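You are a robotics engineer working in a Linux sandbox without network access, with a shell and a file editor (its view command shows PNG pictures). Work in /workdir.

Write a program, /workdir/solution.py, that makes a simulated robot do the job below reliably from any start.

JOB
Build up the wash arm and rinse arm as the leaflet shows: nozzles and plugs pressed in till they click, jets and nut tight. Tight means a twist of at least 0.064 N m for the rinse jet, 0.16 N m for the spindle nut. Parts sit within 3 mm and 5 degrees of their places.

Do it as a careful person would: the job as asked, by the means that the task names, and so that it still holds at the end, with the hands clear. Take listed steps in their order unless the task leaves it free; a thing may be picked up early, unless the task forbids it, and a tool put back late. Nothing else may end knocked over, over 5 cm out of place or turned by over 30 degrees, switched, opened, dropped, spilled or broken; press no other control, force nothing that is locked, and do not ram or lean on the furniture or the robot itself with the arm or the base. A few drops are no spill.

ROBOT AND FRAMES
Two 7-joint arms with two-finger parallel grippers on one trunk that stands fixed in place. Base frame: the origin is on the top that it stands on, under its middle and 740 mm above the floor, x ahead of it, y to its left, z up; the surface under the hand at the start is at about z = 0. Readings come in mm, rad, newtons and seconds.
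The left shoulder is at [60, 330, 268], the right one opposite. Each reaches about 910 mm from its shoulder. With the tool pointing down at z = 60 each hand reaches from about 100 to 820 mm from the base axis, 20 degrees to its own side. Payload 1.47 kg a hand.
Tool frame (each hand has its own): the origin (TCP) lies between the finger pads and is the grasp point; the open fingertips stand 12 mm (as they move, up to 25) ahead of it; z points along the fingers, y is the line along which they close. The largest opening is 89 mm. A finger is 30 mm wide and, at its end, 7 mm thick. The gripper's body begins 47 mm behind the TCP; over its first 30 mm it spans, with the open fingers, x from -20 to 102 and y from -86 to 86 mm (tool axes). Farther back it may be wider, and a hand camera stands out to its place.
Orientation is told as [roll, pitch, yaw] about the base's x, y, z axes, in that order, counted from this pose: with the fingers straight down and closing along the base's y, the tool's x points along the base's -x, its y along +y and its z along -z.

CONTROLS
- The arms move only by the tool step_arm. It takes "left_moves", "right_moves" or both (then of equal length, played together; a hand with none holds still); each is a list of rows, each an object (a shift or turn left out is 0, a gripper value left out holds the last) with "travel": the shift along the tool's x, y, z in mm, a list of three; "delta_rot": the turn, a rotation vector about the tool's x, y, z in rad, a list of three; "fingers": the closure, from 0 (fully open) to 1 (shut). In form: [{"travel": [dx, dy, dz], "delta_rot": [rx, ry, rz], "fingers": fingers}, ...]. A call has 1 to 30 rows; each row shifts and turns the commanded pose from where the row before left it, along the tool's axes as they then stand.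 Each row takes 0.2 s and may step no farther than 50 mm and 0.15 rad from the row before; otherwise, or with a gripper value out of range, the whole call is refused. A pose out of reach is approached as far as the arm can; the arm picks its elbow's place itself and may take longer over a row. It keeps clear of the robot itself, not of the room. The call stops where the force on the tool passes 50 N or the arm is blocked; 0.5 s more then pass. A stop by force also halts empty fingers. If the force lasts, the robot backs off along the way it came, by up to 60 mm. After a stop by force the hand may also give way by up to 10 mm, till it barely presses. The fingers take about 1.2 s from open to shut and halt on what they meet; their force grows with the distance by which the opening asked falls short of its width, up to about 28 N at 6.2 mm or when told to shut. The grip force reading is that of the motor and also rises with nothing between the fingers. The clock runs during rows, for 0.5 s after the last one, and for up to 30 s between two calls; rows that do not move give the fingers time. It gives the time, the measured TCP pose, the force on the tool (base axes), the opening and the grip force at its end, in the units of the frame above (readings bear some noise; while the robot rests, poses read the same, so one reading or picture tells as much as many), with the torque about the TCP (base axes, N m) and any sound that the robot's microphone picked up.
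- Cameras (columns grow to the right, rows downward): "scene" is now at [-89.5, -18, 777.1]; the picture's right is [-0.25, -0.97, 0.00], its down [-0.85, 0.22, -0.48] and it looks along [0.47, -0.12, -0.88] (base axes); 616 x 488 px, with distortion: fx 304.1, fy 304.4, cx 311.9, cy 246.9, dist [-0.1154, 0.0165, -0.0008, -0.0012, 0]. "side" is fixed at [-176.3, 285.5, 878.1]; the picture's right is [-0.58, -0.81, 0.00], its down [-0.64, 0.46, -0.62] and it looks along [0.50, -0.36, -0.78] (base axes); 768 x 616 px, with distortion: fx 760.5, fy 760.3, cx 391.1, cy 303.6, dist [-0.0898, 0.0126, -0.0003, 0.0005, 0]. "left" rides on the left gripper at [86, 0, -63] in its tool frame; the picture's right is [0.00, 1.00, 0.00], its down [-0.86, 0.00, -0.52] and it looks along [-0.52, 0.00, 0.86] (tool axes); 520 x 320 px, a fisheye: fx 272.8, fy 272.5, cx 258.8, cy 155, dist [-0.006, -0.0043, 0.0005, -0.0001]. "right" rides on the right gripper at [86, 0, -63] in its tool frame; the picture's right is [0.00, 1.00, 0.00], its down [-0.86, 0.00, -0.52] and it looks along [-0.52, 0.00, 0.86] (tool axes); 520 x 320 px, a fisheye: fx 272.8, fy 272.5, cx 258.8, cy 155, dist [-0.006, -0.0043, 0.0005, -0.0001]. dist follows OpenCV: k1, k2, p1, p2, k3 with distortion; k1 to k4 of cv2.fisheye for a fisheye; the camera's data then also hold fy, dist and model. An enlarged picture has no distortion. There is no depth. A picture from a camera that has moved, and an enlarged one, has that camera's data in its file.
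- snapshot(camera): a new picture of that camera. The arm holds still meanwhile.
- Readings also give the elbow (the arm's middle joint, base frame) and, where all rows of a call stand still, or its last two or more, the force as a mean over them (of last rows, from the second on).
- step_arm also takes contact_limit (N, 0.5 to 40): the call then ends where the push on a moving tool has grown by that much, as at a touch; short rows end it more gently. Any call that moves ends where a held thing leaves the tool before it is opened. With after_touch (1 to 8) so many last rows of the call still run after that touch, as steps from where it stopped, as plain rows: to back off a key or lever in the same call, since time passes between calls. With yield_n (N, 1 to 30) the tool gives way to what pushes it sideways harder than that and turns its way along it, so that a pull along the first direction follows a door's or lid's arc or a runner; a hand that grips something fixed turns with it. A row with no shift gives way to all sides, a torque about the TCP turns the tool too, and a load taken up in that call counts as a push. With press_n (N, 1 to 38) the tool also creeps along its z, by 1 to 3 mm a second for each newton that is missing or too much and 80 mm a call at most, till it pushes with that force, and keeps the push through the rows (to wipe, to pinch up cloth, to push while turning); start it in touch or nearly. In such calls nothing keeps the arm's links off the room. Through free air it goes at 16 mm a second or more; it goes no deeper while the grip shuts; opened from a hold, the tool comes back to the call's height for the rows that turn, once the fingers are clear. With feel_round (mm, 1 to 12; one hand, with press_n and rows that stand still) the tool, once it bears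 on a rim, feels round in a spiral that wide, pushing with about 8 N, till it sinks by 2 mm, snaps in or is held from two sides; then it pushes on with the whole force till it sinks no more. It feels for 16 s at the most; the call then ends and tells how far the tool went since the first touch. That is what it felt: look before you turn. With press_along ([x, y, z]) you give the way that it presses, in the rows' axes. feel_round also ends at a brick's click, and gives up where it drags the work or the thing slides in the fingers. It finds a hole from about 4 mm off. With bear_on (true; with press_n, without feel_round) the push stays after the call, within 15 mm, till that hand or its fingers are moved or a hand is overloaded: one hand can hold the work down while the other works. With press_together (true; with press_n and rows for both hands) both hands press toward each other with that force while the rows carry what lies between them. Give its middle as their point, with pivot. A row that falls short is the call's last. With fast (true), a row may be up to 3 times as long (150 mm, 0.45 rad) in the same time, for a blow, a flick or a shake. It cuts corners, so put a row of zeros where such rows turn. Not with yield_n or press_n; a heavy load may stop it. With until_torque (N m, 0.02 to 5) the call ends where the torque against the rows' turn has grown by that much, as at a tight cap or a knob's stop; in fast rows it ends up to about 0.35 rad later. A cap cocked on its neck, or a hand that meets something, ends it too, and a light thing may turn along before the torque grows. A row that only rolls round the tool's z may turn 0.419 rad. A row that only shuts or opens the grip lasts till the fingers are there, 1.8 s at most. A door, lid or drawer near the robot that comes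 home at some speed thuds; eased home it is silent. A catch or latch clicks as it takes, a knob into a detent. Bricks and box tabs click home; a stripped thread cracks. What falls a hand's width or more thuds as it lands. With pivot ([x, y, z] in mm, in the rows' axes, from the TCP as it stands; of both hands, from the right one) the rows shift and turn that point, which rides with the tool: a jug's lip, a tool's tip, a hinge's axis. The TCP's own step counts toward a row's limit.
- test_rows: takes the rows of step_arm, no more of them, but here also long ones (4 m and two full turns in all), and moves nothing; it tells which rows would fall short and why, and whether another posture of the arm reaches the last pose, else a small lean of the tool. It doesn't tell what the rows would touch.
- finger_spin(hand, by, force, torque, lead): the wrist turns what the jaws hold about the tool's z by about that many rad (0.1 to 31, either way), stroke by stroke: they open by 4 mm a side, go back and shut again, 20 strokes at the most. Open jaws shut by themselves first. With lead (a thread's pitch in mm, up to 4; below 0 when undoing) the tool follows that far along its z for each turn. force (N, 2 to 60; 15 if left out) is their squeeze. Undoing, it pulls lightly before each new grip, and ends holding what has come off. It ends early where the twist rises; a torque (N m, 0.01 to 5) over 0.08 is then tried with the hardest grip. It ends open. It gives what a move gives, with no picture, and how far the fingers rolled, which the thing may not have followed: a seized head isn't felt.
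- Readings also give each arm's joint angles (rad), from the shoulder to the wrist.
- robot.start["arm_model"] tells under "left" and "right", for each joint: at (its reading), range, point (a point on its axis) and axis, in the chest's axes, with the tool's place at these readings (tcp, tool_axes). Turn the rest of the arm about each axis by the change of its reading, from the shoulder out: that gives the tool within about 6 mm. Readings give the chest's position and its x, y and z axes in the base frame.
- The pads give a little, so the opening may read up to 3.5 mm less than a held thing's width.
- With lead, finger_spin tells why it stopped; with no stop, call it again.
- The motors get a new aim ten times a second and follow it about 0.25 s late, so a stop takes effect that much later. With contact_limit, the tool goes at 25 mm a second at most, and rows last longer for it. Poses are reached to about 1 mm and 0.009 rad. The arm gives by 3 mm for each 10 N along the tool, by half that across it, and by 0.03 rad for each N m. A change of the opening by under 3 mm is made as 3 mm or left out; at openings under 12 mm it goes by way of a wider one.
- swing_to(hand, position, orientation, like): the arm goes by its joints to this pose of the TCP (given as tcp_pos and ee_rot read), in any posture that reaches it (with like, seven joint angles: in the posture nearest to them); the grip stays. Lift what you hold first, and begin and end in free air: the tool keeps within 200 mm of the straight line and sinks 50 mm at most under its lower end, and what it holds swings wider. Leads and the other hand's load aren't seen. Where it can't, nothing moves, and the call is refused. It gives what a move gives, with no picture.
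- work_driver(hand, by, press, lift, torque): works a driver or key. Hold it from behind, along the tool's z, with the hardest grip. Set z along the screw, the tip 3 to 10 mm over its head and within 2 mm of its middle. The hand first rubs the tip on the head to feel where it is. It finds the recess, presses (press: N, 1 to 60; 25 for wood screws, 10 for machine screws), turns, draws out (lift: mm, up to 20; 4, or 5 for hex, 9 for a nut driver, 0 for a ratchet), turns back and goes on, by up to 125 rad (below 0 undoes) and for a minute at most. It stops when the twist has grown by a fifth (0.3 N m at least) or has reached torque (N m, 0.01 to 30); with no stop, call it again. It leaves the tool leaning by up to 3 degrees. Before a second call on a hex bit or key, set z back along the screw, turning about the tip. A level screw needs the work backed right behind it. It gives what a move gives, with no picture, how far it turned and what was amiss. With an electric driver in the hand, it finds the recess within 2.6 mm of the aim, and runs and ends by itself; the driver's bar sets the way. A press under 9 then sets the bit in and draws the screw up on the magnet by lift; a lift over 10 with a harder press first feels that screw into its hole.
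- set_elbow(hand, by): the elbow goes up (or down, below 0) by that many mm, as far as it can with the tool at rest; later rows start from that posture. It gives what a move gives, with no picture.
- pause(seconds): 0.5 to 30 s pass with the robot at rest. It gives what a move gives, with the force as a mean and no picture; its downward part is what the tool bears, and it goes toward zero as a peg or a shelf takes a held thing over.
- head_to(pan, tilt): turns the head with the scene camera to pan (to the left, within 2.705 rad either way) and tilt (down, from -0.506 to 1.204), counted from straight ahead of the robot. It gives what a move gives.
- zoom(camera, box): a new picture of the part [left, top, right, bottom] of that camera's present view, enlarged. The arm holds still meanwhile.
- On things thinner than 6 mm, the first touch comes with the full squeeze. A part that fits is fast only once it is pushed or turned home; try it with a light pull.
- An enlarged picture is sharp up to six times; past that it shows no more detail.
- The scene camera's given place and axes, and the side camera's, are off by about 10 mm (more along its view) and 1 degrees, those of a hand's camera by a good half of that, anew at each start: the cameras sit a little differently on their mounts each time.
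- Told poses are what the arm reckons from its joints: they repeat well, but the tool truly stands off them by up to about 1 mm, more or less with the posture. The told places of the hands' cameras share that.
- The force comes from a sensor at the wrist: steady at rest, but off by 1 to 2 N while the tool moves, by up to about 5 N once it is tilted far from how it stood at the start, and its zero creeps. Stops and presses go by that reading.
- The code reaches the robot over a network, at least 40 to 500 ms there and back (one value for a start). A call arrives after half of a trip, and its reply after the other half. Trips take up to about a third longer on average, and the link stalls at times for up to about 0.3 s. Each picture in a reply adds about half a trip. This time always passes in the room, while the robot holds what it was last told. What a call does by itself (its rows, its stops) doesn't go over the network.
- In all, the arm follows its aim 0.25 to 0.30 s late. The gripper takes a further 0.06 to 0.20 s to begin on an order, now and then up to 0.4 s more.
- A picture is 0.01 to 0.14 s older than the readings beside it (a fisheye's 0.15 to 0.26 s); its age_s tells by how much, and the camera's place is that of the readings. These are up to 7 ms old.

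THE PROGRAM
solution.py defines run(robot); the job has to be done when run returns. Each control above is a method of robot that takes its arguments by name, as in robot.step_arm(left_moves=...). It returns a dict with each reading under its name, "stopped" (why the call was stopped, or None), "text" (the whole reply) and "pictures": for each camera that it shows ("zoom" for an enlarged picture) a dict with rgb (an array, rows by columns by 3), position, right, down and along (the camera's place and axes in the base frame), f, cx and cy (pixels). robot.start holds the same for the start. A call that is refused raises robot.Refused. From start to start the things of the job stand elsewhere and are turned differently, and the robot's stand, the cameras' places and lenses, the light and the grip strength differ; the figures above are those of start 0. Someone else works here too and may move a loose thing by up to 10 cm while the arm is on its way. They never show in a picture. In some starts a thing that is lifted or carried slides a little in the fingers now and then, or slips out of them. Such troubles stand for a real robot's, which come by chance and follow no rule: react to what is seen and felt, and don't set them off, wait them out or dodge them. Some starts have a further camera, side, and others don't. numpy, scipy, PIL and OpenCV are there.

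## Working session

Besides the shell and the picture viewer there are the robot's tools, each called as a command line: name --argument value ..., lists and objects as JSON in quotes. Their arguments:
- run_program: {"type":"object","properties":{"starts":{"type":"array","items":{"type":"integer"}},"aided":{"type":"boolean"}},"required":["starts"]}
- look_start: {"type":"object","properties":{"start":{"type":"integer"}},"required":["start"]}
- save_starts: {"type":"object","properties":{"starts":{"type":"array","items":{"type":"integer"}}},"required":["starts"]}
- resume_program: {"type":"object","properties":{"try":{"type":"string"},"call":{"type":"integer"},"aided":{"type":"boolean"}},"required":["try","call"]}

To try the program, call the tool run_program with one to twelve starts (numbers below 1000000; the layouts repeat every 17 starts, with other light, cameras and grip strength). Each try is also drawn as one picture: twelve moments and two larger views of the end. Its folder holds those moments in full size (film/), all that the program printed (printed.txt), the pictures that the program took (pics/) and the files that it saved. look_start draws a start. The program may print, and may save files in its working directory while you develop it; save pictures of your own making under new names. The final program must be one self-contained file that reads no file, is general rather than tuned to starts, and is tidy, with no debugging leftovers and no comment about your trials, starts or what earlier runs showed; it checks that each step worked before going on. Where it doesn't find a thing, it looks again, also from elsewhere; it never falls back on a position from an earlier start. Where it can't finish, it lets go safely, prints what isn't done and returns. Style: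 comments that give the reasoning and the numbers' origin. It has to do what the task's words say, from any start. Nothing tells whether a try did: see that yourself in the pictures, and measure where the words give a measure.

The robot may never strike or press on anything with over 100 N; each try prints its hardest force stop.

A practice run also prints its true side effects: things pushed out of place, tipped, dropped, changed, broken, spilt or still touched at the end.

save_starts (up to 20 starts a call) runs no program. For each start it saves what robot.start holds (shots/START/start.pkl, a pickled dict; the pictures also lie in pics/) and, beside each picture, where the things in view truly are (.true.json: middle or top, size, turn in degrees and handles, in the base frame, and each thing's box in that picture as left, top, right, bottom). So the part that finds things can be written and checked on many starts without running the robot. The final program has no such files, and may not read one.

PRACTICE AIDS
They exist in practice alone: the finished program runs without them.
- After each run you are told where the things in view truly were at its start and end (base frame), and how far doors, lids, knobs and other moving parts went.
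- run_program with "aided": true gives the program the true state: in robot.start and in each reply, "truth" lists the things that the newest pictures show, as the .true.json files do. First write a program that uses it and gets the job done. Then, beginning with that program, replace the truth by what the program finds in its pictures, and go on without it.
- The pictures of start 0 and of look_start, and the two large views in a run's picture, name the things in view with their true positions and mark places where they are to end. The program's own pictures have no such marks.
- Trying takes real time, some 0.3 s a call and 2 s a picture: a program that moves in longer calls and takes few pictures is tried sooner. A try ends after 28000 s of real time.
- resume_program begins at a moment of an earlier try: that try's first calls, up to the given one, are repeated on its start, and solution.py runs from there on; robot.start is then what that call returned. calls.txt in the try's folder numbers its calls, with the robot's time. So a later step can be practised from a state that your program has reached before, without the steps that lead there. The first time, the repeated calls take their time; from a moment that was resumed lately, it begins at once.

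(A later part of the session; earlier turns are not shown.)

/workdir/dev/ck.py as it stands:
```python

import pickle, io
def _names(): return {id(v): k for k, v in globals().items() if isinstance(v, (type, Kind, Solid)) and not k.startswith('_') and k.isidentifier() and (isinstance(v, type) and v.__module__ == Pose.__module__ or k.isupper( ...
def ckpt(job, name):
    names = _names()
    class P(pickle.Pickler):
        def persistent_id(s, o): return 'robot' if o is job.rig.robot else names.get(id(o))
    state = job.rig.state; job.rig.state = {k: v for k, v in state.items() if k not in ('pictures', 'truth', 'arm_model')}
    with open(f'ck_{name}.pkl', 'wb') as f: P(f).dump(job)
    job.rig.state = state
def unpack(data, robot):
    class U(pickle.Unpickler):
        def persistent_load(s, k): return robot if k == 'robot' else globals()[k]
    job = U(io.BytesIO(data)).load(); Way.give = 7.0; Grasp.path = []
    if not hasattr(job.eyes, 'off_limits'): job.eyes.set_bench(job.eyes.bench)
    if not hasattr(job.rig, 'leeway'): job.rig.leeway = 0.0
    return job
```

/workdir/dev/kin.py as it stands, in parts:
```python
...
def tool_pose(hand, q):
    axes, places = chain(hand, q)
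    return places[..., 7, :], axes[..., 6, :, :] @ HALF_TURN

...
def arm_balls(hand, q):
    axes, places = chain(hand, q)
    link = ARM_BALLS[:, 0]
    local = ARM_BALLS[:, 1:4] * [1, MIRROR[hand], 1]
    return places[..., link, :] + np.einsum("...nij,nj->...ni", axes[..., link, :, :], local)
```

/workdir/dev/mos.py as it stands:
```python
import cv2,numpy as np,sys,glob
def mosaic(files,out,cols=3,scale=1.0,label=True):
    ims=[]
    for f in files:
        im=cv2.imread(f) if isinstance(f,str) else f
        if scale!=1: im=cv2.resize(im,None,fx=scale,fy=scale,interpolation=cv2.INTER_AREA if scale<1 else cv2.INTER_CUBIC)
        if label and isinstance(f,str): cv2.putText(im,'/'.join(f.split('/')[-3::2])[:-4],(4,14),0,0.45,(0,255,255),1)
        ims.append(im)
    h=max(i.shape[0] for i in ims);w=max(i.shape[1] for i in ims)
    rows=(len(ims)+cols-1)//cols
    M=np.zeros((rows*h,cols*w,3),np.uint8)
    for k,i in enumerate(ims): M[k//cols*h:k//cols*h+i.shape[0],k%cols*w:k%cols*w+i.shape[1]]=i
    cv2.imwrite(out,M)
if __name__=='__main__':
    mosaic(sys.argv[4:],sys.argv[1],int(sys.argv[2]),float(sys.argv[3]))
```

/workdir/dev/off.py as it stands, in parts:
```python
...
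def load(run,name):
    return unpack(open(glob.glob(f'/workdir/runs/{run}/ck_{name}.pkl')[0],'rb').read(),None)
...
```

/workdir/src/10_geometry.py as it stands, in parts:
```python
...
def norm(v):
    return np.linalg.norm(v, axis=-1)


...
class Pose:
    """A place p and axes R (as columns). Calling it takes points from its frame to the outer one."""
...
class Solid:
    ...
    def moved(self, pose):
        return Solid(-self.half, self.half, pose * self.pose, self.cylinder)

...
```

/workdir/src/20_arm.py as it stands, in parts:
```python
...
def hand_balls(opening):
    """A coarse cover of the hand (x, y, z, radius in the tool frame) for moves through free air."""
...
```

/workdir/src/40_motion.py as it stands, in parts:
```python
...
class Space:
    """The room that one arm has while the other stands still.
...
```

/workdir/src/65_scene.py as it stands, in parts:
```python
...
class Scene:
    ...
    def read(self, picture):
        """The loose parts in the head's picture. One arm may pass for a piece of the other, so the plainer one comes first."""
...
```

```bash
cd /workdir && cat > /tmp/sw2.py <<'E'
exec(open('/workdir/dev/off.py').read())
rows=pickle.load(open('/tmp/sw.pkl','rb'))
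rows=[r for r in rows if r[0]>='026']
print(len(rows))
dev=np.array([norm(arm_balls(r[2],r[4],NO_BALLS)[0]-arm_balls(r[2],r[5],NO_BALLS)[0]).max() for r in rows])
dev2=np.array([norm(arm_balls(r[2],r[4],NO_BALLS)[0]-arm_balls(r[2],r[5],NO_BALLS)[0])[11:].max() for r in rows])
print('ball dev',np.percentile(dev,[50,90,99,99.9,100]),'elbow on',np.percentile(dev2,[50,90,99,99.9,100]))
z=np.array([r[8][2] for r in rows]); print('z',np.percentile(z,[50,90,99,99.9,100]))
Q=np.array([r[5] for r in rows]); print(np.percentile(Q,[0,0.3,1,5,50,95,99,99.7,100],axis=0))
for r,d in zip(rows,dev2):
    if d>25 or r[8][2]>620: print('dev %.0f'%d,r[0],r[1],r[2][0],r[3],r[4],r[5],round(r[6],1),r[8][2])
print('slow')
for r,d in zip(rows,dev2):
    if r[7]=='swing_to' and r[6]>3.8: print('dev %.0f'%d,r[0],r[1],r[2][0],r[3],r[4],round(r[6],1),r[8][2])
E
python3 /tmp/sw2.py | cut -c1-230 | head -90
```

```text
14317
ball dev [  3.16   9.06  22.49  42.16 144.54] elbow on [  2.53   6.75  17.07  38.27 144.54]
z [229.2  414.4  468.78 611.36 870.8 ]
[[-1.93 -1.76 -2.54  0.47 -2.96 -1.51 -3.  ]
 [-1.15 -1.35 -1.99  1.11 -2.86 -1.2  -2.86]
 [-0.9  -1.1  -1.76  1.41 -2.73 -1.05 -2.77]
 [-0.43 -0.83 -0.97  1.75 -2.01 -0.8  -2.56]
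 [ 0.5  -0.25 -0.19  2.3   0.01  1.14  0.06]
 [ 1.45  0.43  0.83  2.85  2.    1.55  2.55]
 [ 2.03  0.79  1.4   2.96  2.7   1.75  2.7 ]
 [ 2.26  1.04  1.72  3.01  2.84  2.03  2.85]
 [ 2.88  1.46  2.24  3.08  2.94  2.6   2.96]]
dev 27 029_start2 176 r [ 1.82 -1.02 -0.73  2.96 -0.66  1.14 -0.99] [ 2.39 -1.3  -1.03  2.94 -0.99  1.41 -0.92] [ 2.34 -1.23 -0.99  2.95 -0.95  1.34 -0.97] 1.4 111.1
dev 32 029_start2 269 r [ 1.03 -0.54 -0.59  2.15 -0.27  1.47  2.36] [ 1.74 -0.91 -0.83  2.55 -0.64  1.42  2.31] [ 1.65 -0.84 -0.77  2.56 -0.57  1.36  2.25] 1.7 213.5
dev 38 029_start2 270 r [ 1.65 -0.84 -0.77  2.56 -0.57  1.36  2.25] [ 2.36 -1.25 -1.01  2.95 -0.97  1.36  2.23] [ 2.29 -1.15 -0.95  2.96 -0.9   1.26  2.16] 1.5 109.8
dev 29 030_start0 1225 r [ 0.86 -1.12 -1.03  2.59  2.17  0.32  0.91] [ 1.   -1.49 -1.21  2.66  2.86  0.1   1.24] [ 0.97 -1.42 -1.15  2.68  2.67  0.13  1.52] 1.6 362.3
dev 29 030_start15 718 l [ 0.94  0.24 -1.08  2.55 -0.25 -1.07  2.57] [ 1.11  0.38 -1.4   2.53 -0.92 -1.13  2.63] [ 1.06  0.28 -1.33  2.55 -0.91 -1.06  2.55] 1.6 272.9
dev 29 030_start2 421 l [ 1.81 -0.47 -0.48  2.88 -1.79  1.47  0.04] [ 2.35 -0.94 -1.01  2.81 -1.26  1.63 -0.89] [ 2.27 -0.86 -0.96  2.81 -1.23  1.54 -0.92] 1.9 132.3
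dev 36 030_start2 422 l [ 2.27 -0.86 -0.96  2.81 -1.23  1.54 -0.92] [ 2.56 -1.51 -1.04  2.98 -1.21  1.79 -0.74] [ 2.5  -1.42 -1.01  2.98 -1.18  1.69 -0.78] 1.4 106.9
dev 31 030_start2 426 l [ 2.5  -1.42 -1.01  2.98 -1.18  1.69 -0.78] [ 2.61 -1.42 -1.15  2.63 -0.95  1.81 -0.75] [ 2.56 -1.33 -1.15  2.64 -0.91  1.74 -0.8 ] 1.9 135.4
dev 29 030_start2 427 l [ 2.56 -1.33 -1.15  2.64 -0.91  1.74 -0.8 ] [ 2.32 -0.97 -1.02  2.65 -1.43  1.13 -0.55] [ 2.26 -0.89 -0.99  2.65 -1.39  1.04 -0.56] 1.6 206.7
dev 27 030_start2 853 l [ 1.51  1.11 -1.9   2.36 -1.61 -1.22  1.62] [ 1.11  0.66 -1.3   2.42 -1.18 -0.76  1.83] [ 1.07  0.57 -1.23  2.45 -1.15 -0.68  1.75] 1.6 101.1
dev 3 030_start3 1234 l [ 0.69 -0.08  0.07  1.86 -0.02  1.04  2.28] [ 0.87 -0.21 -0.47  1.3  -0.01  1.4   2.37] [ 0.91 -0.21 -0.5   1.31 -0.02  1.4   2.38] 2.2 628.0
dev 27 030_start6 495 l [ 1.89 -0.58 -0.46  2.48 -1.14  1.8   0.06] [ 2.33 -0.94 -0.84  1.84 -0.91  2.21 -0.38] [ 2.24 -0.87 -0.85  1.85 -0.86  2.14 -0.43] 1.8 395.5
dev 26 030_start6 498 l [ 2.68 -1.38 -1.23  1.8  -0.9   2.33 -1.02] [ 2.62 -1.56 -1.16  2.4  -1.15  2.1  -1.16] [ 2.58 -1.48 -1.18  2.4  -1.12  2.02 -1.19] 1.6 148.8
dev 37 030_start6 499 l [ 2.58 -1.48 -1.18  2.4  -1.12  2.02 -1.19] [ 2.55 -1.71 -1.11  3.   -1.39  1.84 -1.31] [ 2.49 -1.6  -1.09  3.01 -1.36  1.73 -1.33] 1.7 106.8
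dev 39 031_start1 126 l [ 1.54 -0.82 -0.25  2.75 -0.93  1.47  2.43] [ 1.94 -1.3  -0.67  2.89 -1.1   1.81  2.56] [ 1.83 -1.24 -0.62  2.91 -1.06  1.7   2.51] 1.3 190.1
dev 43 031_start1 127 l [ 1.83 -1.24 -0.62  2.91 -1.06  1.7   2.51] [ 2.33 -1.79 -1.1   3.04 -1.27  2.15  2.69] [ 2.26 -1.67 -1.07  3.05 -1.24  2.03  2.66] 1.4 94.8
dev 42 031_start1 130 l [ 2.26 -1.67 -1.07  3.05 -1.24  2.02  2.66] [ 2.06 -1.28 -1.08  2.86 -0.89  1.78  2.12] [ 1.99 -1.16 -1.03  2.87 -0.83  1.69  2.04] 2.2 109.6
dev 3 031_start1 731 l [ 0.81 -0.8   0.07  1.91  0.02  1.28 -1.97] [ 0.88 -0.87  0.12  1.49 -0.03  1.13 -2.01] [ 0.89 -0.87  0.12  1.5  -0.04  1.13 -2.  ] 2.1 848.3
dev 29 031_start10 408 r [ 1.91 -0.87 -0.31  2.93 -0.78  1.8  -0.46] [ 2.31 -1.16 -0.41  2.93 -1.34  1.81 -1.52] [ 2.22 -1.13 -0.36  2.94 -1.32  1.72 -1.54] 2.1 278.7
dev 145 031_start10 409 r [ 2.22 -1.13 -0.36  2.94 -1.32  1.72 -1.54] [ 2.72 -1.46 -0.5   2.94 -1.91  1.82 -2.57] [ 2.29 -1.25 -0.34  2.91 -1.73  1.4  -2.47] 2.0 396.3
dev 33 031_start10 410 r [ 2.29 -1.25 -0.34  2.91 -1.73  1.4  -2.47] [ 2.56 -1.76 -0.83  2.93 -1.14  1.83 -1.87] [ 2.48 -1.68 -0.82  2.94 -1.1   1.74 -1.91] 1.7 173.1
dev 30 031_start10 415 r [ 2.51 -1.64 -0.75  2.89 -1.03  1.75 -1.9 ] [ 2.25 -1.07 -0.72  2.78 -1.36  1.76 -2.14] [ 2.16 -1.01 -0.67  2.78 -1.33  1.67 -2.16] 1.9 237.9
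dev 42 032_start35 111 l [ 1.32 -0.8   0.    2.75 -1.01  1.47  2.32] [ 2.07 -1.33 -0.63  2.87 -1.14  2.07  2.53] [ 1.95 -1.26 -0.58  2.89 -1.11  1.95  2.48] 1.5 217.7
dev 53 032_start35 112 l [ 1.95 -1.26 -0.58  2.89 -1.11  1.95  2.48] [ 2.74 -1.87 -1.2   3.01 -1.24  2.62  2.72] [ 2.67 -1.72 -1.17  3.03 -1.24  2.47  2.64] 1.6 102.1
dev 40 032_start35 113 l [ 2.67 -1.72 -1.17  3.03 -1.24  2.47  2.64] [ 2.33 -1.78 -1.1   3.04 -1.27  2.14  2.69] [ 2.27 -1.67 -1.07  3.04 -1.24  2.03  2.65] 1.3 95.1
dev 42 032_start35 116 l [ 2.27 -1.67 -1.07  3.05 -1.24  2.03  2.65] [ 2.21 -1.64 -1.12  2.91 -1.21  1.63  2.59] [ 2.15 -1.52 -1.09  2.92 -1.16  1.51  2.55] 1.8 124.0
dev 27 032_start35 118 l [ 2.15 -1.57 -1.16  2.77 -1.15  1.19  2.5 ] [ 2.09 -1.42 -1.03  2.82 -0.56  0.83  2.18] [ 2.04 -1.35 -0.99  2.83 -0.45  0.78  2.1 ] 1.5 275.0
dev 1 032_start35 1110 l [ 0.03 -0.14  0.05  2.14  1.35 -0.3   0.14] [ 0.01 -0.47 -0.25  1.96  0.79  0.14  0.02] [ 0.01 -0.46 -0.26  1.96  0.79  0.15  0.02] 2.2 690.6
dev 28 032_start45 876 l [ 1.7   0.87 -2.06  2.82 -2.25 -1.05  2.02] [ 2.13  0.55 -2.36  2.76 -2.63 -0.86  2.49] [ 2.02  0.63 -2.3   2.78 -2.55 -0.91  2.37] 1.3 118.7
dev 29 032_start45 1989 r [ 2.27 -1.76 -1.06  3.01 -1.07  2.09  0.06] [ 2.11 -1.13 -0.94  2.66 -0.49  1.55  0.34] [ 2.05 -1.05 -0.9   2.67 -0.43  1.51  0.28] 2.5 188.6
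dev 27 032_start46 819 l [ 1.62 -0.87 -0.64  2.88 -1.94  1.15  0.64] [ 1.75 -1.05 -0.58  2.95 -1.66  1.64  0.25] [ 1.66 -1.   -0.52  2.95 -1.63  1.55  0.25] 1.3 273.7
dev 31 032_start46 820 l [ 1.66 -1.   -0.52  2.95 -1.63  1.55  0.25] [ 1.88 -1.22 -0.52  3.01 -1.37  2.13 -0.14] [ 1.78 -1.18 -0.46  3.01 -1.35  2.04 -0.17] 1.6 258.3
dev 38 032_start46 821 l [ 1.78 -1.18 -0.46  3.01 -1.35  2.04 -0.17] [ 2.19 -1.72 -1.02  3.   -1.05  2.05 -0.03] [ 2.13 -1.62 -0.99  3.02 -1.02  1.95 -0.08] 1.5 106.5
dev 28 032_start46 825 l [ 2.12 -1.62 -0.99  3.02 -1.02  1.95 -0.08] [ 2.06 -1.55 -0.94  2.86 -0.48  1.54 -0.21] [ 2.01 -1.48 -0.91  2.87 -0.43  1.51 -0.28] 2.0 194.7
dev 108 032_start46 826 l [ 2.01 -1.48 -0.91  2.87 -0.43  1.51 -0.28] [ 2.01 -1.47 -0.9   2.7   0.06  1.14 -0.34] [ 1.77 -1.21 -0.78  2.69  0.38  1.21 -0.64] 1.8 358.3
dev 28 032_start48 987 l [ 1.67  0.93 -2.04  2.85 -2.2  -1.08  1.97] [ 2.13  0.55 -2.35  2.76 -2.63 -0.86  2.49] [ 2.02  0.63 -2.29  2.77 -2.54 -0.91  2.37] 1.4 118.6
dev 120 032_start50 754 l [-0.62 -0.4   0.47  2.84 -2.66 -0.9   0.5 ] [-0.11 -0.53  0.41  2.83 -2.87 -0.82  1.1 ] [-0.62 -0.4   0.47  2.84 -2.66 -0.9   0.5 ] 0.9 115.2
dev 2 032_start50 1677 r [ 1.15 -1.07 -0.24  2.49  1.02  0.34  0.13] [ 1.17 -1.11 -0.16  2.46  0.86  0.48 -0.08] [ 1.17 -1.11 -0.15  2.46  0.86  0.48 -0.08] 1.1 624.5
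dev 4 032_start50 1678 r [ 1.17 -1.11 -0.15  2.46  0.86  0.48 -0.08] [ 1.19 -1.15 -0.07  2.42  0.7   0.61 -0.28] [ 1.2  -1.15 -0.07  2.42  0.68  0.61 -0.27] 1.2 629.6
dev 1 032_start50 1679 r [ 1.2  -1.15 -0.07  2.42  0.68  0.61 -0.27] [ 1.21 -1.2   0.02  2.39  0.55  0.75 -0.49] [ 1.2  -1.2   0.02  2.38  0.55  0.75 -0.49] 1.3 620.9
dev 38 033_start52 111 l [ 2.09 -1.35 -0.86  3.03 -1.29  1.85  2.73] [ 2.33 -1.77 -1.09  3.04 -1.27  2.14  2.69] [ 2.27 -1.67 -1.07  3.04 -1.24  2.02  2.66] 1.3 95.0
dev 47 033_start52 114 l [ 2.27 -1.66 -1.07  3.04 -1.24  2.02  2.66] [ 2.26 -1.53 -1.13  2.85 -0.76  1.77  2.32] [ 2.19 -1.4  -1.09  2.87 -0.7   1.68  2.23] 2.3 127.1
dev 25 033_start52 116 l [ 2.27 -1.43 -1.19  2.66 -0.3   1.52  2.02] [ 2.26 -1.28 -1.25  2.48  0.19  1.26  1.66] [ 2.23 -1.2  -1.24  2.47  0.26  1.28  1.59] 1.6 330.4
dev 25 033_start52 215 r [ 1.98 -0.67 -0.84  2.83  2.11 -0.7   2.31] [ 2.24 -0.74 -1.02  2.84  2.34 -0.93  2.44] [ 2.18 -0.66 -0.99  2.82  2.4  -0.87  2.36] 1.3 93.2
dev 2 033_start53 1131 l [ 0.55 -0.35 -0.35  1.84  0.37  1.1  -1.11] [ 0.59 -0.46 -0.24  1.93  0.72  0.63 -1.15] [ 0.58 -0.46 -0.24  1.93  0.72  0.63 -1.15] 1.3 626.2
dev 2 033_start53 2162 l [ 0.53 -0.25 -0.49  1.75  0.01  1.55 -1.06] [ 0.69 -0.38 -0.31  1.7   0.42  0.93 -1.02] [ 0.7  -0.38 -0.32  1.69  0.41  0.94 -1.02] 4.3 635.4
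dev 29 033_start60 1435 r [ 1.69 -0.62 -0.95  2.63  2.17 -0.41  2.54] [ 1.93 -0.84 -1.06  2.8   2.29 -1.04  2.53] [ 1.86 -0.75 -1.02  2.79  2.35 -0.97  2.45] 1.8 106.8
dev 4 033_start60 1456 r [ 1.33 -0.78 -0.73  2.57  1.22 -0.16  0.35] [ 1.52 -0.81 -0.16  2.08  0.96  0.12 -0.6 ] [ 1.5  -0.81 -0.15  2.08  0.97  0.14 -0.61] 2.7 774.3
dev 26 033_start61 548 l [-1.71  0.28  1.87  2.6   0.06  1.39 -2.55] [-1.84  0.36  1.71  2.73  0.12  1.34 -2.64] [-1.82  0.44  1.67  2.73  0.05  1.33 -2.57] 1.3 97.1
dev 123 033_start61 1108 l [ 0.74 -0.58  0.38  2.63  0.24  1.06 -2.18] [ 0.55 -1.02  0.23  2.22 -0.16  1.31 -2.46] [ 1.06 -0.95  0.05  2.2  -0.5   1.44 -2.14] 2.0 506.6
dev 34 033_start62 1181 l [ 0.81  0.01 -0.99  2.41 -1.21  0.12  1.46] [ 0.94  0.21 -1.31  2.5  -1.42 -0.36  1.35] [ 1.02  0.32 -1.42  2.48 -1.44 -0.46  1.43] 1.5 130.6
dev 1 033_start65 1431 r [ 1.43 -0.56 -0.73  2.06  1.29 -0.21  1.1 ] [ 1.42 -0.57 -0.65  1.91  0.98 -0.07  0.77] [ 1.41 -0.56 -0.64  1.91  0.96 -0.07  0.79] 1.2 708.7
dev 3 033_start65 1432 r [ 1.41 -0.56 -0.64  1.91  0.96 -0.07  0.79] [ 1.4  -0.56 -0.56  1.75  0.68  0.09  0.43] [ 1.4  -0.56 -0.56  1.75  0.65  0.09  0.46] 1.2 817.3
dev 3 033_start65 1433 r [ 1.4  -0.56 -0.56  1.75  0.65  0.09  0.46] [ 1.26 -0.65 -0.23  2.02  0.44  0.59 -0.04] [ 1.24 -0.65 -0.23  2.02  0.46  0.6  -0.06] 1.5 656.4
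dev 43 043_start1 114 l [ 2.09 -1.36 -0.86  3.03 -1.29  1.87  2.74] [ 2.33 -1.79 -1.1   3.04 -1.27  2.15  2.69] [ 2.26 -1.67 -1.07  3.05 -1.24  2.03  2.65] 1.2 94.4
dev 28 043_start1 117 l [ 2.26 -1.67 -1.07  3.05 -1.24  2.02  2.65] [ 2.15 -1.47 -1.03  2.89 -0.54  1.52  2.11] [ 2.1  -1.4  -0.99  2.89 -0.48  1.48  2.04] 2.2 164.4
dev 32 043_start1 118 l [ 2.1  -1.4  -0.99  2.89 -0.48  1.48  2.04] [ 2.24 -1.57 -1.56  2.63 -0.16  1.48  2.01] [ 2.24 -1.46 -1.55  2.63 -0.09  1.47  1.92] 1.5 231.2
dev 14 043_start8 882 r [ 0.68  0.54 -0.45  0.84  0.29  1.13 -0.41] [ 0.51  0.33 -0.8   0.48  0.19  1.   -0.8 ] [ 0.42  0.3  -0.58  0.47  0.05  1.   -0.77] 1.3 870.8
slow
dev 2 029_start0 65 l [-0.23 -0.24  0.29  1.75 -0.02  1.55  1.39] [ 0.1  -0.25 -0.05  1.75  0.    1.55  1.39] 4.2 427.3
dev 2 030_start0 65 l [-0.29 -0.25  0.34  1.75 -0.    1.55  1.39] [ 0.1  -0.25 -0.05  1.75  0.    1.55  1.39] 4.3 427.3
dev 2 030_start1 336 l [ 0.49 -0.22 -0.46  1.67  0.03  1.61  2.48] [-0.   -0.35  0.11  1.84  0.22  1.48  2.52] 13.7 435.1
dev 2 030_start1 438 l [ 0.49 -0.22 -0.46  1.67  0.02  1.61  2.48] [-0.   -0.35  0.12  1.84  0.22  1.48  2.52] 13.4 435.6
dev 1 030_start1 541 l [ 0.47 -0.22 -0.44  1.67  0.03  1.61  2.48] [-0.02 -0.35  0.13  1.84  0.23  1.48  2.52] 13.9 434.4
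dev 1 030_start1 642 l [ 0.49 -0.22 -0.46  1.67  0.03  1.61  2.48] [-0.01 -0.35  0.12  1.84  0.22  1.48  2.52] 12.5 434.9
dev 1 030_start1 747 l [ 0.52 -0.22 -0.48  1.67  0.02  1.61  2.49] [ 0.02 -0.35  0.1   1.85  0.22  1.48  2.52] 11.8 436.3
dev 1 030_start14 1119 r [ 0.51 -0.24 -0.47  1.75  0.01  1.55 -0.36] [ 0.71 -0.27 -0.44  1.99  0.66  1.04 -0.83] 6.3 421.8
dev 2 030_start14 1484 r [ 0.49 -0.24 -0.45  1.75  0.01  1.55  2.22] [ 0.29 -0.32  0.04  2.03  0.18  1.33  2.35] 6.5 357.0
dev 4 030_start15 1391 r [ 0.49 -0.24 -0.45  1.75  0.01  1.54  2.46] [ 0.61 -0.4  -0.29  2.01  0.04  1.46  1.18] 7.5 375.1
dev 5 030_start2 1177 r [ 0.5  -0.25 -0.46  1.76  0.01  1.55  1.94] [ 0.79  0.28 -0.23  1.51 -0.03  1.15  1.01] 7.0 314.6
dev 2 030_start2 1294 r [ 0.49 -0.24 -0.45  1.75  0.01  1.55  1.94] [ 0.67  0.01 -0.34  1.72 -0.    1.38  1.44] 7.5 339.1
dev 3 030_start2 1410 r [ 0.5  -0.25 -0.46  1.76  0.01  1.55  1.94] [ 0.86  0.09 -0.2   1.54 -0.02  1.41  1.43] 7.3 378.0
dev 3 030_start2 1527 r [ 0.5  -0.24 -0.46  1.75  0.01  1.55  1.94] [ 0.77  0.24 -0.24  1.57 -0.11  1.12  1.21] 6.9 318.5
dev 2 030_start2 1644 r [ 0.49 -0.25 -0.45  1.75  0.01  1.55  1.94] [ 0.74  0.06 -0.28  1.65  0.09  1.31  1.42] 7.1 352.6
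dev 3 030_start2 1761 r [ 0.49 -0.24 -0.46  1.75  0.02  1.55  1.94] [ 0.82  0.22 -0.15  1.59  0.01  1.22  1.36] 6.7 300.6
dev 3 030_start3 787 r [ 0.5  -0.24 -0.45  1.75  0.01  1.55  2.49] [ 0.48 -0.31 -0.27  1.94 -0.29  1.3   2.03] 16.2 394.0
dev 3 030_start4 59 l [ 0.27 -0.25 -0.23  1.75  0.01  1.55  1.3 ] [ 0.55 -0.25 -0.5   1.75  0.    1.55  1.3 ] 4.6 413.7
dev 2 030_start6 407 l [ 0.48 -0.22 -0.45  1.67  0.03  1.61  2.48] [-0.03 -0.36  0.19  1.82  0.25  1.48  2.55] 15.7 453.0
```

```bash
cd /workdir && ls runs/051_start70 runs/051_start70/pics 2>/dev/null | head -20; cat > /tmp/sw3.py <<'E'
exec(open('/workdir/dev/off.py').read())
q=np.array([0.45, -0.834, -0.185, 2.094, -0.702, -1.232, 1.286])
c,r=arm_balls('left',q,hand_balls(33))
for i,(a,b) in enumerate(zip(c,r)): print(i,a.round(),b,'wall',round(551.5-a[1]-b),'mast',round(gap(a,MAST)-b))
E
python3 /tmp/sw3.py; grep -h "REFUSED" runs/03[0-3]_*/trace.txt | sed -E 's/^\[[0-9]+\] +//; s/[0-9.]+/N/g' | sort | uniq -c | sort -rn | head; grep -c REFUSED runs/03[0-3]_*/trace.txt | grep -v ":0" | tr '\n' ' '
```

```text
runs/051_start70:
calls.txt
film.png
printed.txt
solution.py
0 [ 60. 330.  28.] 62.0 wall 160 mast 220
1 [ 60. 330.  88.] 55.0 wall 166 mast 227
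2 [ 60. 330. 148.] 52.0 wall 170 mast 230
3 [ 60. 330. 208.] 52.0 wall 170 mast 230
4 [ 75. 362. 268.] 54.0 wall 136 mast 262
5 [ 51. 312. 268.] 52.0 wall 188 mast 211
6 [ 23. 253. 268.] 52.0 wall 246 mast 151
7 [-21. 264. 308.] 46.0 wall 242 mast 168
8 [-55. 297. 349.] 48.0 wall 207 mast 199
9 [-37. 360. 359.] 50.0 wall 142 mast 260
10 [-67. 391. 396.] 48.0 wall 112 mast 293
11 [-99. 407. 428.] 48.0 wall 97 mast 309
12 [-103.  411.  481.] 54.0 wall 87 mast 307
13 [-91. 446. 499.] 48.0 wall 57 mast 344
14 [-75. 493. 492.] 56.0 wall 2 mast 380
15 [-47. 493. 542.] 48.0 wall 10 mast 367
16 [-24. 474. 589.] 46.0 wall 31 mast 335
17 [-44. 418. 599.] 48.0 wall 85 mast 276
18 [  5. 399. 616.] 46.0 wall 107 mast 256
19 [ 51. 386. 630.] 46.0 wall 120 mast 247
20 [ 91. 379. 646.] 46.0 wall 127 mast 249
21 [122. 414. 680.] 36.0 wall 102 mast 300
22 [165. 410. 699.] 34.0 wall 107 mast 318
23 [200. 391. 705.] 42.0 wall 119 mast 315
24 [196. 344. 677.] 46.0 wall 162 mast 273
25 [156. 348. 677.] 46.0 wall 158 mast 251
26 [121. 362. 659.] 46.0 wall 144 mast 246
27 [119. 339. 698.] 44.0 wall 168 mast 224
28 [116. 316. 737.] 42.0 wall 193 mast 205
29 [113. 290. 782.] 48.0 wall 213 mast 176
30 [119. 242. 783.] 30.0 wall 279 mast 162
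31 [ 92. 347. 864.] 27.0 wall 178 mast 235
32 [101. 328. 824.] 22.0 wall 201 mast 227
33 [ 89. 265. 823.] 40.0 wall 246 mast 150
34 [ 84. 218. 897.] 20.0 wall 313 mast 130
35 [ 80. 232. 871.] 24.0 wall 295 mast 134
36 [ 66. 245. 842.] 28.0 wall 278 mast 133
37 [129. 271. 829.] 40.0 wall 241 mast 179
38 [124. 224. 904.] 20.0 wall 308 mast 164
39 [132. 240. 879.] 24.0 wall 288 mast 176
40 [150. 257. 855.] 28.0 wall 266 mast 197
    203 REFUSED swing_to swing_to was refused: it found no way there; nothing moved
     51 REFUSED swing_to it found no way there; nothing moved
```

```bash
cd /workdir && cat > /tmp/sw4.py <<'E'
exec(open('/workdir/dev/off.py').read())
import re
def cats(h,q,qo,w,bench):
    c,r=arm_balls(h,q,hand_balls(w)); co,ro=arm_balls(OTHER[h],qo,hand_balls(50)); B=Space.between
    own=B(c[FIRST_WRIST:],r[FIRST_WRIST:],c[:FIRST_ELBOW],r[:FIRST_ELBOW]); fold=B(c[FIRST_TOOL:],r[FIRST_TOOL:],c[FIRST_ELBOW:FIRST_WRIST+1],r[FIRST_ELBOW:FIRST_WRIST+1])
    return dict(own=own,fold=fold,mast=(gap(c[4:],MAST)-r[4:]).min(),other=B(c[4:],r[4:],co,ro),wall=(gap(c[4:],[x.moved(bench) for x in WALLS+[LEAFLET,NEXT_PLACE]])-r[4:]).min(),low=(c[4:,2]-r[4:]).min())
out=[]
for d in sorted(glob.glob('/workdir/runs/0[34]*_start*')):
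    try: M=pickle.load(open(d+'/moves.pkl','rb')); L=pickle.load(open(d+'/log.pkl','rb')); bench=Pose(*L[-1]['bench'])
    except Exception: continue
    ref=[int(m) for m in re.findall(r'\[(\d+)\]\s+REFUSED swing',open(d+'/trace.txt').read())]
    S=[m for m in M if 'left_tcp_pos' in m[3]]; N=np.array([m[0] for m in S]); last=-99
    for n in ref:
        i=np.searchsorted(N,n)
        if i>=len(S) or i==0: continue
        if n-last<12: last=n; continue
        last=n; nxt=S[i]
        if nxt[1]!='swing_to': continue
        h=nxt[2]['hand']; r=S[i-1][3]; q0=np.array(r[h+'_joint angles']); k=nxt[0]-n
        tgt=q0+(np.array(nxt[2]['like'])-q0)*2**min(k,2)
        cs=[cats(h,q,np.array(r[OTHER[h]+'_joint angles']),r[h+'_gripper_width'],bench) for q in np.linspace(q0,tgt,6)]
        print(d.split('/')[-1][:3],d.split('start')[-1],n,h[0],k,sum(n<=x<n+40 for x in ref),np.round(tgt[:6],1),tool_pose(h,q0).p.round(),tool_pose(h,tgt).p.round(),' '.join(f'{a}{min(c[a] for c in cs):.0f}' for a in cs[0]))
E
python3 /tmp/sw4.py | sed -E 's/ +/ /g; s/\. / /g; s/\.\]/]/g' | head -100
```

```text
030 0 422 l 1 1 [-0.3 -0.4 1 2.6 -1.1 -0.1] [333 3 154] [384 -42 227] own80 fold126 mast70 other235 wall83 low117
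030 0 757 l 1 1 [ 1 0.1 -0.2 2.2 2.1 -0 ] [343 218 93] [484 7 169] own153 fold122 mast147 other299 wall98 low60
030 0 1252 r 1 1 [ 1.4 -0.1 -0.7 2.2 0.8 0.2] [473 -32 236] [530 9 312] own137 fold131 mast149 other257 wall142 low198
030 0 1310 r 1 3 [ 0.6 0.2 -0.8 2.8 -2.7 -1 ] [ 149 -251 99] [ 122 -249 106] own14 fold92 mast141 other382 wall273 low59
030 0 1419 r 2 2 [ 0.5 -0.3 -0.2 2.4 1.1 0.1] [ 496 -386 251] [ 565 -192 361] own122 fold132 mast154 other89 wall137 low214
030 14 140 l 1 1 [ 0.1 -0.6 0.8 2.5 -1.5 -0.5] [ 310 -111 468] [ 213 -124 330] own120 fold129 mast44 other138 wall127 low214
030 14 645 l 2 5 [ 0.9 0.9 -1 2.5 0.5 2.2] [216 273 89] [140 267 140] own14 fold35 mast91 other289 wall63 low58
030 14 986 l 1 1 [ 1.4 0.2 -1.5 2 -2 -0.4] [618 304 229] [623 239 311] own186 fold133 mast166 other424 wall40 low190
030 14 1339 l 1 1 [ 0.6 0.2 -0.7 2.4 -1.5 0.4] [497 370 100] [565 420 117] own170 fold149 mast142 other399 wall73 low68
030 14 1646 r 1 1 [ 0.7 -0.4 0.1 2.7 1.7 0.1] [ 373 -235 146] [375 -46 220] own89 fold142 mast160 other41 wall177 low107
030 14 1702 r 1 1 [ 1.4 0.3 -0.9 1.7 -1 -0.2] [ 536 -105 162] [584 163 459] own191 fold125 mast94 other50 wall55 low125
030 15 205 r 1 1 [-0.1 -0.5 1 2.7 -1.8 -0.5] [335 30 203] [220 18 144] own73 fold132 mast75 other210 wall212 low112
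030 15 439 r 1 1 [ 0.8 0 0.2 2.3 -2.2 -0.1] [137 -53 142] [229 154 182] own97 fold110 mast19 other97 wall222 low104
030 15 732 l 1 1 [ 1 0.3 -1.1 2.4 -1.4 -0.1] [379 416 105] [541 341 89] own139 fold113 mast145 other411 wall70 low51
030 15 845 l 1 1 [ 0.3 -0.2 -0 2.7 1.6 -0.1] [484 268 136] [472 309 134] own111 fold152 mast146 other402 wall101 low99
030 15 1417 r 1 1 [ 0 -0.3 0.8 2.3 -1.2 0.2] [280 96 236] [398 97 318] own112 fold144 mast73 other178 wall212 low196
030 15 1557 r 1 1 [ 1.1 -0.2 -0.5 2.3 1.2 0.1] [ 472 -195 219] [542 -39 328] own126 fold136 mast190 other73 wall135 low187
030 2 727 l 1 1 [ 0.9 -0.1 -0.4 2.2 -2.9 -0.7] [280 184 112] [352 85 201] own120 fold105 mast178 other340 wall106 low76
030 3 143 l 1 1 [ 0.7 -0.1 0.5 2.3 2.2 -0.5] [472 -70 229] [365 2 217] own153 fold129 mast71 other183 wall142 low188
030 3 324 r 1 1 [ 0.4 -0.2 0.3 2.4 -1.3 0.3] [299 124 252] [494 -12 285] own169 fold142 mast146 other152 wall161 low207
030 3 478 l 1 1 [ 1.1 0.2 -1 2.5 -1.3 -0.1] [446 242 108] [535 192 118] own166 fold121 mast159 other215 wall43 low70
030 4 491 l 1 13 [-0.4 -0.5 0.3 2.9 -2.9 -0.8] [323 193 136] [190 316 111] own18 fold110 mast136 other392 wall115 low76
030 4 524 l 2 6 [ 1.3 0.4 -1.4 2.7 -2.6 -1.1] [191 318 92] [159 279 99] own17 fold85 mast36 other311 wall151 low52
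030 4 1230 r 1 1 [ 0.8 -0.6 0.2 2.8 -1.2 0.2] [169 21 221] [289 30 269] own89 fold146 mast56 other50 wall196 low184
030 4 1322 r 1 1 [ 0.2 -0 -0.2 2.3 1.3 0.2] [ 510 -377 155] [ 621 -332 246] own132 fold145 mast142 other400 wall33 low122
030 9 601 l 1 1 [ 1.4 0 -1.1 2.4 -1.2 -0.2] [393 47 194] [506 54 195] own170 fold111 mast174 other115 wall107 low158
031 1 160 l 1 1 [-0 -0 -0.1 2.1 -0.9 0.2] [599 330 267] [672 401 353] own186 fold135 mast143 other397 wall22 low214
031 1 279 r 1 1 [ 1.8 -0.7 -0.7 2.8 1.8 -0.6] [349 -41 221] [ 314 -102 156] own46 fold126 mast130 other329 wall67 low118
031 1 699 r 1 1 [ 1.4 -0.3 -0.4 2.4 1.2 0.1] [362 -33 221] [386 97 328] own117 fold134 mast121 other47 wall114 low187
031 3 619 l 1 1 [-0.1 -0.5 0.7 2.5 -1.2 0.1] [274 -24 182] [421 -7 304] own87 fold134 mast78 other194 wall183 low140
031 8 653 r 1 1 [ 1.5 0.1 -1.1 2.2 1.1 0.5] [ 529 -270 140] [ 570 -108 201] own137 fold153 mast181 other384 wall43 low104
032 34 379 l 1 1 [ 0.7 -0.1 0.3 2.3 -1.9 -0.1] [247 -80 237] [ 258 -145 252] own177 fold134 mast89 other152 wall83 low198
032 34 718 l 1 1 [-0.3 -0.4 1 2.6 -1.4 -0.1] [312 64 116] [366 -11 176] own65 fold135 mast96 other298 wall84 low79
032 34 1128 r 1 1 [-0.3 -0.4 0.9 2.4 -1.1 0.1] [370 26 197] [474 4 308] own104 fold136 mast80 other223 wall190 low166
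032 34 1303 r 1 1 [ 0.2 -0.4 1 2.5 0.9 0.1] [392 -86 201] [286 110 234] own13 fold127 mast36 other21 wall211 low167
032 34 1360 r 2 2 [ 0.7 -0.3 -0.4 2.3 1.1 0.1] [ 514 -392 250] [ 603 -210 362] own137 fold133 mast162 other99 wall109 low214
032 34 1445 r 1 1 [ 1.2 -1.4 -0.2 2.9 1.1 0 ] [ 396 -201 252] [277 -79 476] own37 fold133 mast142 other19 wall48 low214
032 35 146 l 1 1 [ 0.3 0 -0 2.3 -0.9 -0 ] [464 112 146] [581 89 256] own166 fold128 mast144 other327 wall32 low100
032 35 562 l 1 1 [ 1.1 -0 -0.7 2.5 -1.3 0.1] [453 106 103] [483 108 138] own160 fold146 mast180 other140 wall51 low68
032 35 649 l 2 3 [-0.6 0.6 1.3 2.9 2.7 -1.2] [314 267 146] [ 70 376 122] own-67 fold77 mast125 other338 wall168 low59
032 35 869 l 1 9 [ 0.4 -0.4 -0.4 2.8 2.8 -0.9] [171 414 134] [182 370 120] own10 fold101 mast137 other393 wall141 low86
032 35 941 l 1 9 [ 0.4 -0.4 -0.4 2.8 2.8 -0.9] [171 414 135] [182 370 120] own10 fold101 mast137 other392 wall140 low86
032 35 1142 l 1 9 [ 0.4 -0.4 -0.4 2.8 2.8 -0.9] [171 415 134] [183 370 120] own10 fold101 mast137 other393 wall141 low86
032 35 1210 l 1 9 [ 0.4 -0.4 -0.4 2.8 2.8 -0.9] [171 414 135] [182 370 120] own10 fold101 mast137 other394 wall141 low86
032 35 1282 l 1 9 [ 0.4 -0.4 -0.4 2.8 2.8 -0.9] [171 414 135] [182 370 120] own10 fold101 mast137 other393 wall140 low86
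032 37 1125 r 1 1 [ 1.5 -0.4 -0.5 2.6 1.3 -0 ] [ 336 -111 163] [364 31 272] own77 fold129 mast132 other21 wall124 low129
032 37 1186 r 2 2 [ 0.7 -0.1 -0.3 2.2 1 0.1] [ 531 -354 258] [ 609 -119 355] own147 fold136 mast165 other138 wall97 low214
032 38 554 l 1 1 [ 1.4 -0.2 -0.7 2.6 -0.7 0.3] [424 -21 169] [387 -4 168] own154 fold136 mast179 other231 wall90 low134
032 38 1217 r 1 1 [ 1.7 -0.3 -0.6 2.5 2.1 0.2] [306 9 260] [266 111 236] own147 fold142 mast86 other20 wall168 low194
032 38 1320 r 1 1 [ 0.2 0 -0.3 2.4 1.5 0 ] [ 437 -444 116] [ 563 -484 186] own120 fold138 mast141 other399 wall93 low83
032 40 1296 l 1 1 [ 1.2 0.1 -1.1 2.5 -1 0.1] [537 233 179] [551 210 145] own164 fold134 mast166 other259 wall49 low114
032 40 1426 r 1 1 [ 0.5 -0.3 0 2.5 1.7 0 ] [ 374 -271 144] [ 495 -145 227] own102 fold137 mast155 other51 wall129 low107
032 40 1670 r 2 2 [ 1 -0.4 -0.4 2.5 1 0.1] [ 478 -288 227] [506 -95 349] own100 fold131 mast181 other335 wall108 low186
032 41 324 r 1 1 [-0.3 -0.3 1.1 2.4 -1.3 -0.2] [190 21 131] [355 115 256] own87 fold110 mast47 other152 wall213 low90
032 41 532 l 1 1 [-0.1 -0.3 0.5 2.5 -1.1 0.2] [436 27 258] [540 144 290] own142 fold148 mast139 other306 wall82 low214
032 41 603 l 1 9 [ 1 -0.6 -0.4 2.8 2.8 -0.9] [381 254 192] [187 283 135] own14 fold100 mast165 other394 wall34 low100
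032 41 718 l 1 12 [-1 -0.3 0.3 2.8 -2.8 -0.9] [344 270 182] [198 353 115] own13 fold103 mast154 other415 wall76 low85
032 41 751 l 2 3 [ 1.2 0.6 -1.2 2.5 0.1 1.8] [211 335 89] [158 381 140] own12 fold94 mast106 other358 wall47 low61
032 41 1434 r 1 9 [-0.6 0.4 1.5 2.7 2.7 -1 ] [ 203 -338 125] [ 171 -298 100] own13 fold86 mast122 other309 wall199 low69
032 41 1539 r 1 2 [-0.1 -0.5 0.7 2.7 -1.9 -0.5] [ 418 -124 214] [287 -39 177] own79 fold132 mast137 other283 wall149 low138
032 41 1575 r 1 1 [-0.3 -0.4 0.5 2.6 -1.7 0.1] [ 443 -138 239] [ 495 -236 220] own108 fold141 mast121 other37 wall86 low170
032 43 1420 r 1 1 [ 1.1 -0.4 -0.6 2.8 1.3 0.1] [ 405 -280 133] [ 414 -110 170] own72 fold138 mast192 other42 wall116 low101
032 43 1527 r 1 10 [ 0.5 -0.3 0 2.8 1.8 -0.2] [ 424 -134 172] [ 434 -242 143] own90 fold148 mast154 other409 wall139 low111
032 43 1546 r 1 9 [ 0.6 -0.6 0.1 2.9 2.8 -0.7] [ 218 -299 122] [ 207 -302 115] own21 fold110 mast136 other367 wall140 low83
032 43 1694 r 1 1 [-1.2 -0.1 0.9 2.4 -1.3 0 ] [ 450 -385 120] [ 576 -434 210] own116 fold137 mast212 other459 wall101 low82
032 43 1761 r 1 1 [ 0.3 -0 -0.4 2.6 -1.7 -0.6] [ 517 -228 232] [ 451 -178 176] own143 fold121 mast143 other395 wall113 low139
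032 45 517 l 1 1 [ 0.7 0.1 0.4 1.9 -1.3 0 ] [ 273 -235 535] [ 345 -261 394] own217 fold124 mast140 other42 wall184 low214
032 45 605 l 1 1 [ 0.4 -0.2 -0.3 2.7 -2 -0.5] [438 207 167] [338 120 153] own114 fold128 mast149 other399 wall101 low121
032 45 674 l 1 1 [-0.3 -0.4 0.8 2.6 -1.1 -0 ] [368 43 175] [468 57 256] own86 fold132 mast99 other91 wall170 low137
032 45 734 l 1 10 [ 0.3 -0.2 0 2.7 2.2 -0.4] [453 323 146] [373 351 114] own84 fold136 mast148 other404 wall121 low81
032 45 751 l 1 9 [ 0.6 -0.6 0.1 2.9 2.8 -0.7] [230 313 119] [206 301 115] own21 fold108 mast135 other368 wall61 low83
032 45 1108 l 1 3 [ 0.1 -0.4 -0.6 2.8 -0.1 1.4] [235 371 100] [154 356 110] own14 fold139 mast142 other397 wall53 low59
032 45 1833 r 1 1 [ 1.3 -0.5 -0.8 2.5 1 -0.2] [ 470 -230 206] [ 575 -200 350] own101 fold125 mast202 other115 wall86 low167
032 45 2007 r 1 1 [ 1 -0.3 -0.1 2.5 1.5 0.1] [ 374 -117 173] [418 8 255] own124 fold142 mast142 other279 wall189 low137
032 46 773 l 1 1 [-0.4 -0.3 0.6 2.4 -1.1 -0.1] [489 74 292] [555 125 304] own139 fold126 mast148 other111 wall121 low214
032 46 1062 l 1 1 [ 1.2 -0.7 -0.9 2.8 1.8 -0.4] [488 259 204] [421 287 138] own66 fold137 mast176 other433 wall42 low104
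032 46 1273 l 1 1 [ 0.8 -0.5 -0.6 2.7 1.1 -0 ] [429 394 164] [506 287 246] own74 fold130 mast169 other320 wall54 low133
032 46 1507 r 1 1 [ 1.1 -0.1 -0.3 2.3 1.6 -0.1] [ 413 -171 178] [519 -14 276] own159 fold129 mast176 other49 wall133 low146
032 46 1570 r 1 1 [ 1 -0.3 -0.5 2.6 1.3 -0 ] [ 425 -249 154] [ 505 -153 234] own106 fold137 mast185 other105 wall115 low122
032 48 749 l 1 2 [ 0.3 0 0.4 2.2 -1.6 0.1] [384 67 196] [469 -62 231] own147 fold124 mast141 other220 wall160 low165
032 48 1247 l 1 1 [-0.2 0 1.3 2.5 1.4 0.1] [238 -45 130] [297 -77 122] own51 fold139 mast48 other41 wall183 low85
032 48 1432 r 1 1 [ 1.1 -0.4 -0.5 2.7 1.4 0.2] [ 412 -232 143] [ 414 -105 182] own77 fold138 mast188 other41 wall108 low110
032 48 1490 r 1 1 [ 0.5 -0.1 0 2.4 1.7 0 ] [ 424 -301 152] [ 550 -163 226] own134 fold139 mast152 other108 wall82 low115
032 49 210 r 1 1 [ 0.9 0.5 -1.6 2.3 -1.7 -0.5] [ 570 -351 118] [ 533 -473 163] own167 fold126 mast138 other397 wall90 low82
032 49 709 l 1 1 [ 0.6 0.4 -0.8 2.2 -0.7 0.1] [563 427 112] [635 453 148] own177 fold134 mast136 other398 wall94 low80
032 49 1179 r 2 2 [ 0.8 -0.1 -0.2 2.3 1.4 0 ] [ 448 -237 180] [550 -80 278] own140 fold136 mast171 other71 wall111 low147
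032 50 1112 l 1 1 [-0.2 -0.4 0.4 2.7 -1.7 -0.1] [355 243 121] [448 198 173] own76 fold136 mast140 other306 wall108 low89
032 50 1266 r 1 1 [ 0.9 -0.3 -0.5 2.2 1.3 0.5] [482 -76 296] [535 -45 437] own165 fold152 mast178 other238 wall130 low214
032 50 1478 r 1 1 [ 0.3 -0.5 0.3 2.6 -1.7 -0 ] [248 -76 223] [367 -3 292] own116 fold117 mast114 other237 wall234 low185
032 50 1670 r 2 2 [ 1.1 -1 -0.3 2.5 1.2 0.2] [ 471 -275 282] [365 -83 565] own100 fold140 mast187 other39 wall47 low214
032 50 1728 r 1 1 [ 1.2 -0.6 -0.3 2.6 1.3 0.1] [ 376 -117 242] [403 -14 366] own101 fold134 mast174 other278 wall96 low205
033 51 722 l 1 1 [ 0.8 0.2 -0.3 2.2 1.7 0.3] [465 113 160] [541 16 145] own170 fold143 mast158 other346 wall49 low106
033 51 1302 r 1 1 [-0.3 -0.4 0.9 2.4 -1.1 0.1] [367 26 197] [472 4 310] own103 fold135 mast75 other235 wall193 low165
033 51 1527 r 2 2 [ 0.7 -0.2 -0.4 2.3 1.1 0.1] [ 513 -389 239] [ 605 -210 347] own140 fold135 mast163 other100 wall93 low200
033 52 211 r 1 1 [ 1.8 -0.6 -0.7 2.8 1.8 -0.5] [348 -41 215] [ 310 -104 152] own50 fold128 mast127 other338 wall74 low115
033 52 842 l 1 1 [-0.2 -0.3 1.2 2.6 -1.2 -0.3] [171 -14 105] [ 257 -117 189] own73 fold114 mast21 other140 wall233 low67
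033 52 1116 l 1 1 [ 0.6 -0.6 -0.5 2.8 1.2 -0 ] [406 438 166] [484 313 250] own62 fold132 mast160 other350 wall60 low134
033 52 1291 r 2 2 [ 1.1 -0.2 -0.2 2.2 0.8 0 ] [ 519 -122 360] [474 82 395] own160 fold121 mast172 other76 wall126 low214
033 52 1361 r 1 1 [ 1.4 -0.6 -0.3 2.6 1.2 0.2] [311 34 295] [294 73 375] own124 fold151 mast118 other20 wall83 low214
033 52 1479 r 1 1 [ 0.9 -0.6 -0.3 2.8 1.4 0 ] [ 413 -214 215] [ 418 -130 241] own66 fold151 mast175 other78 wall43 low183
```

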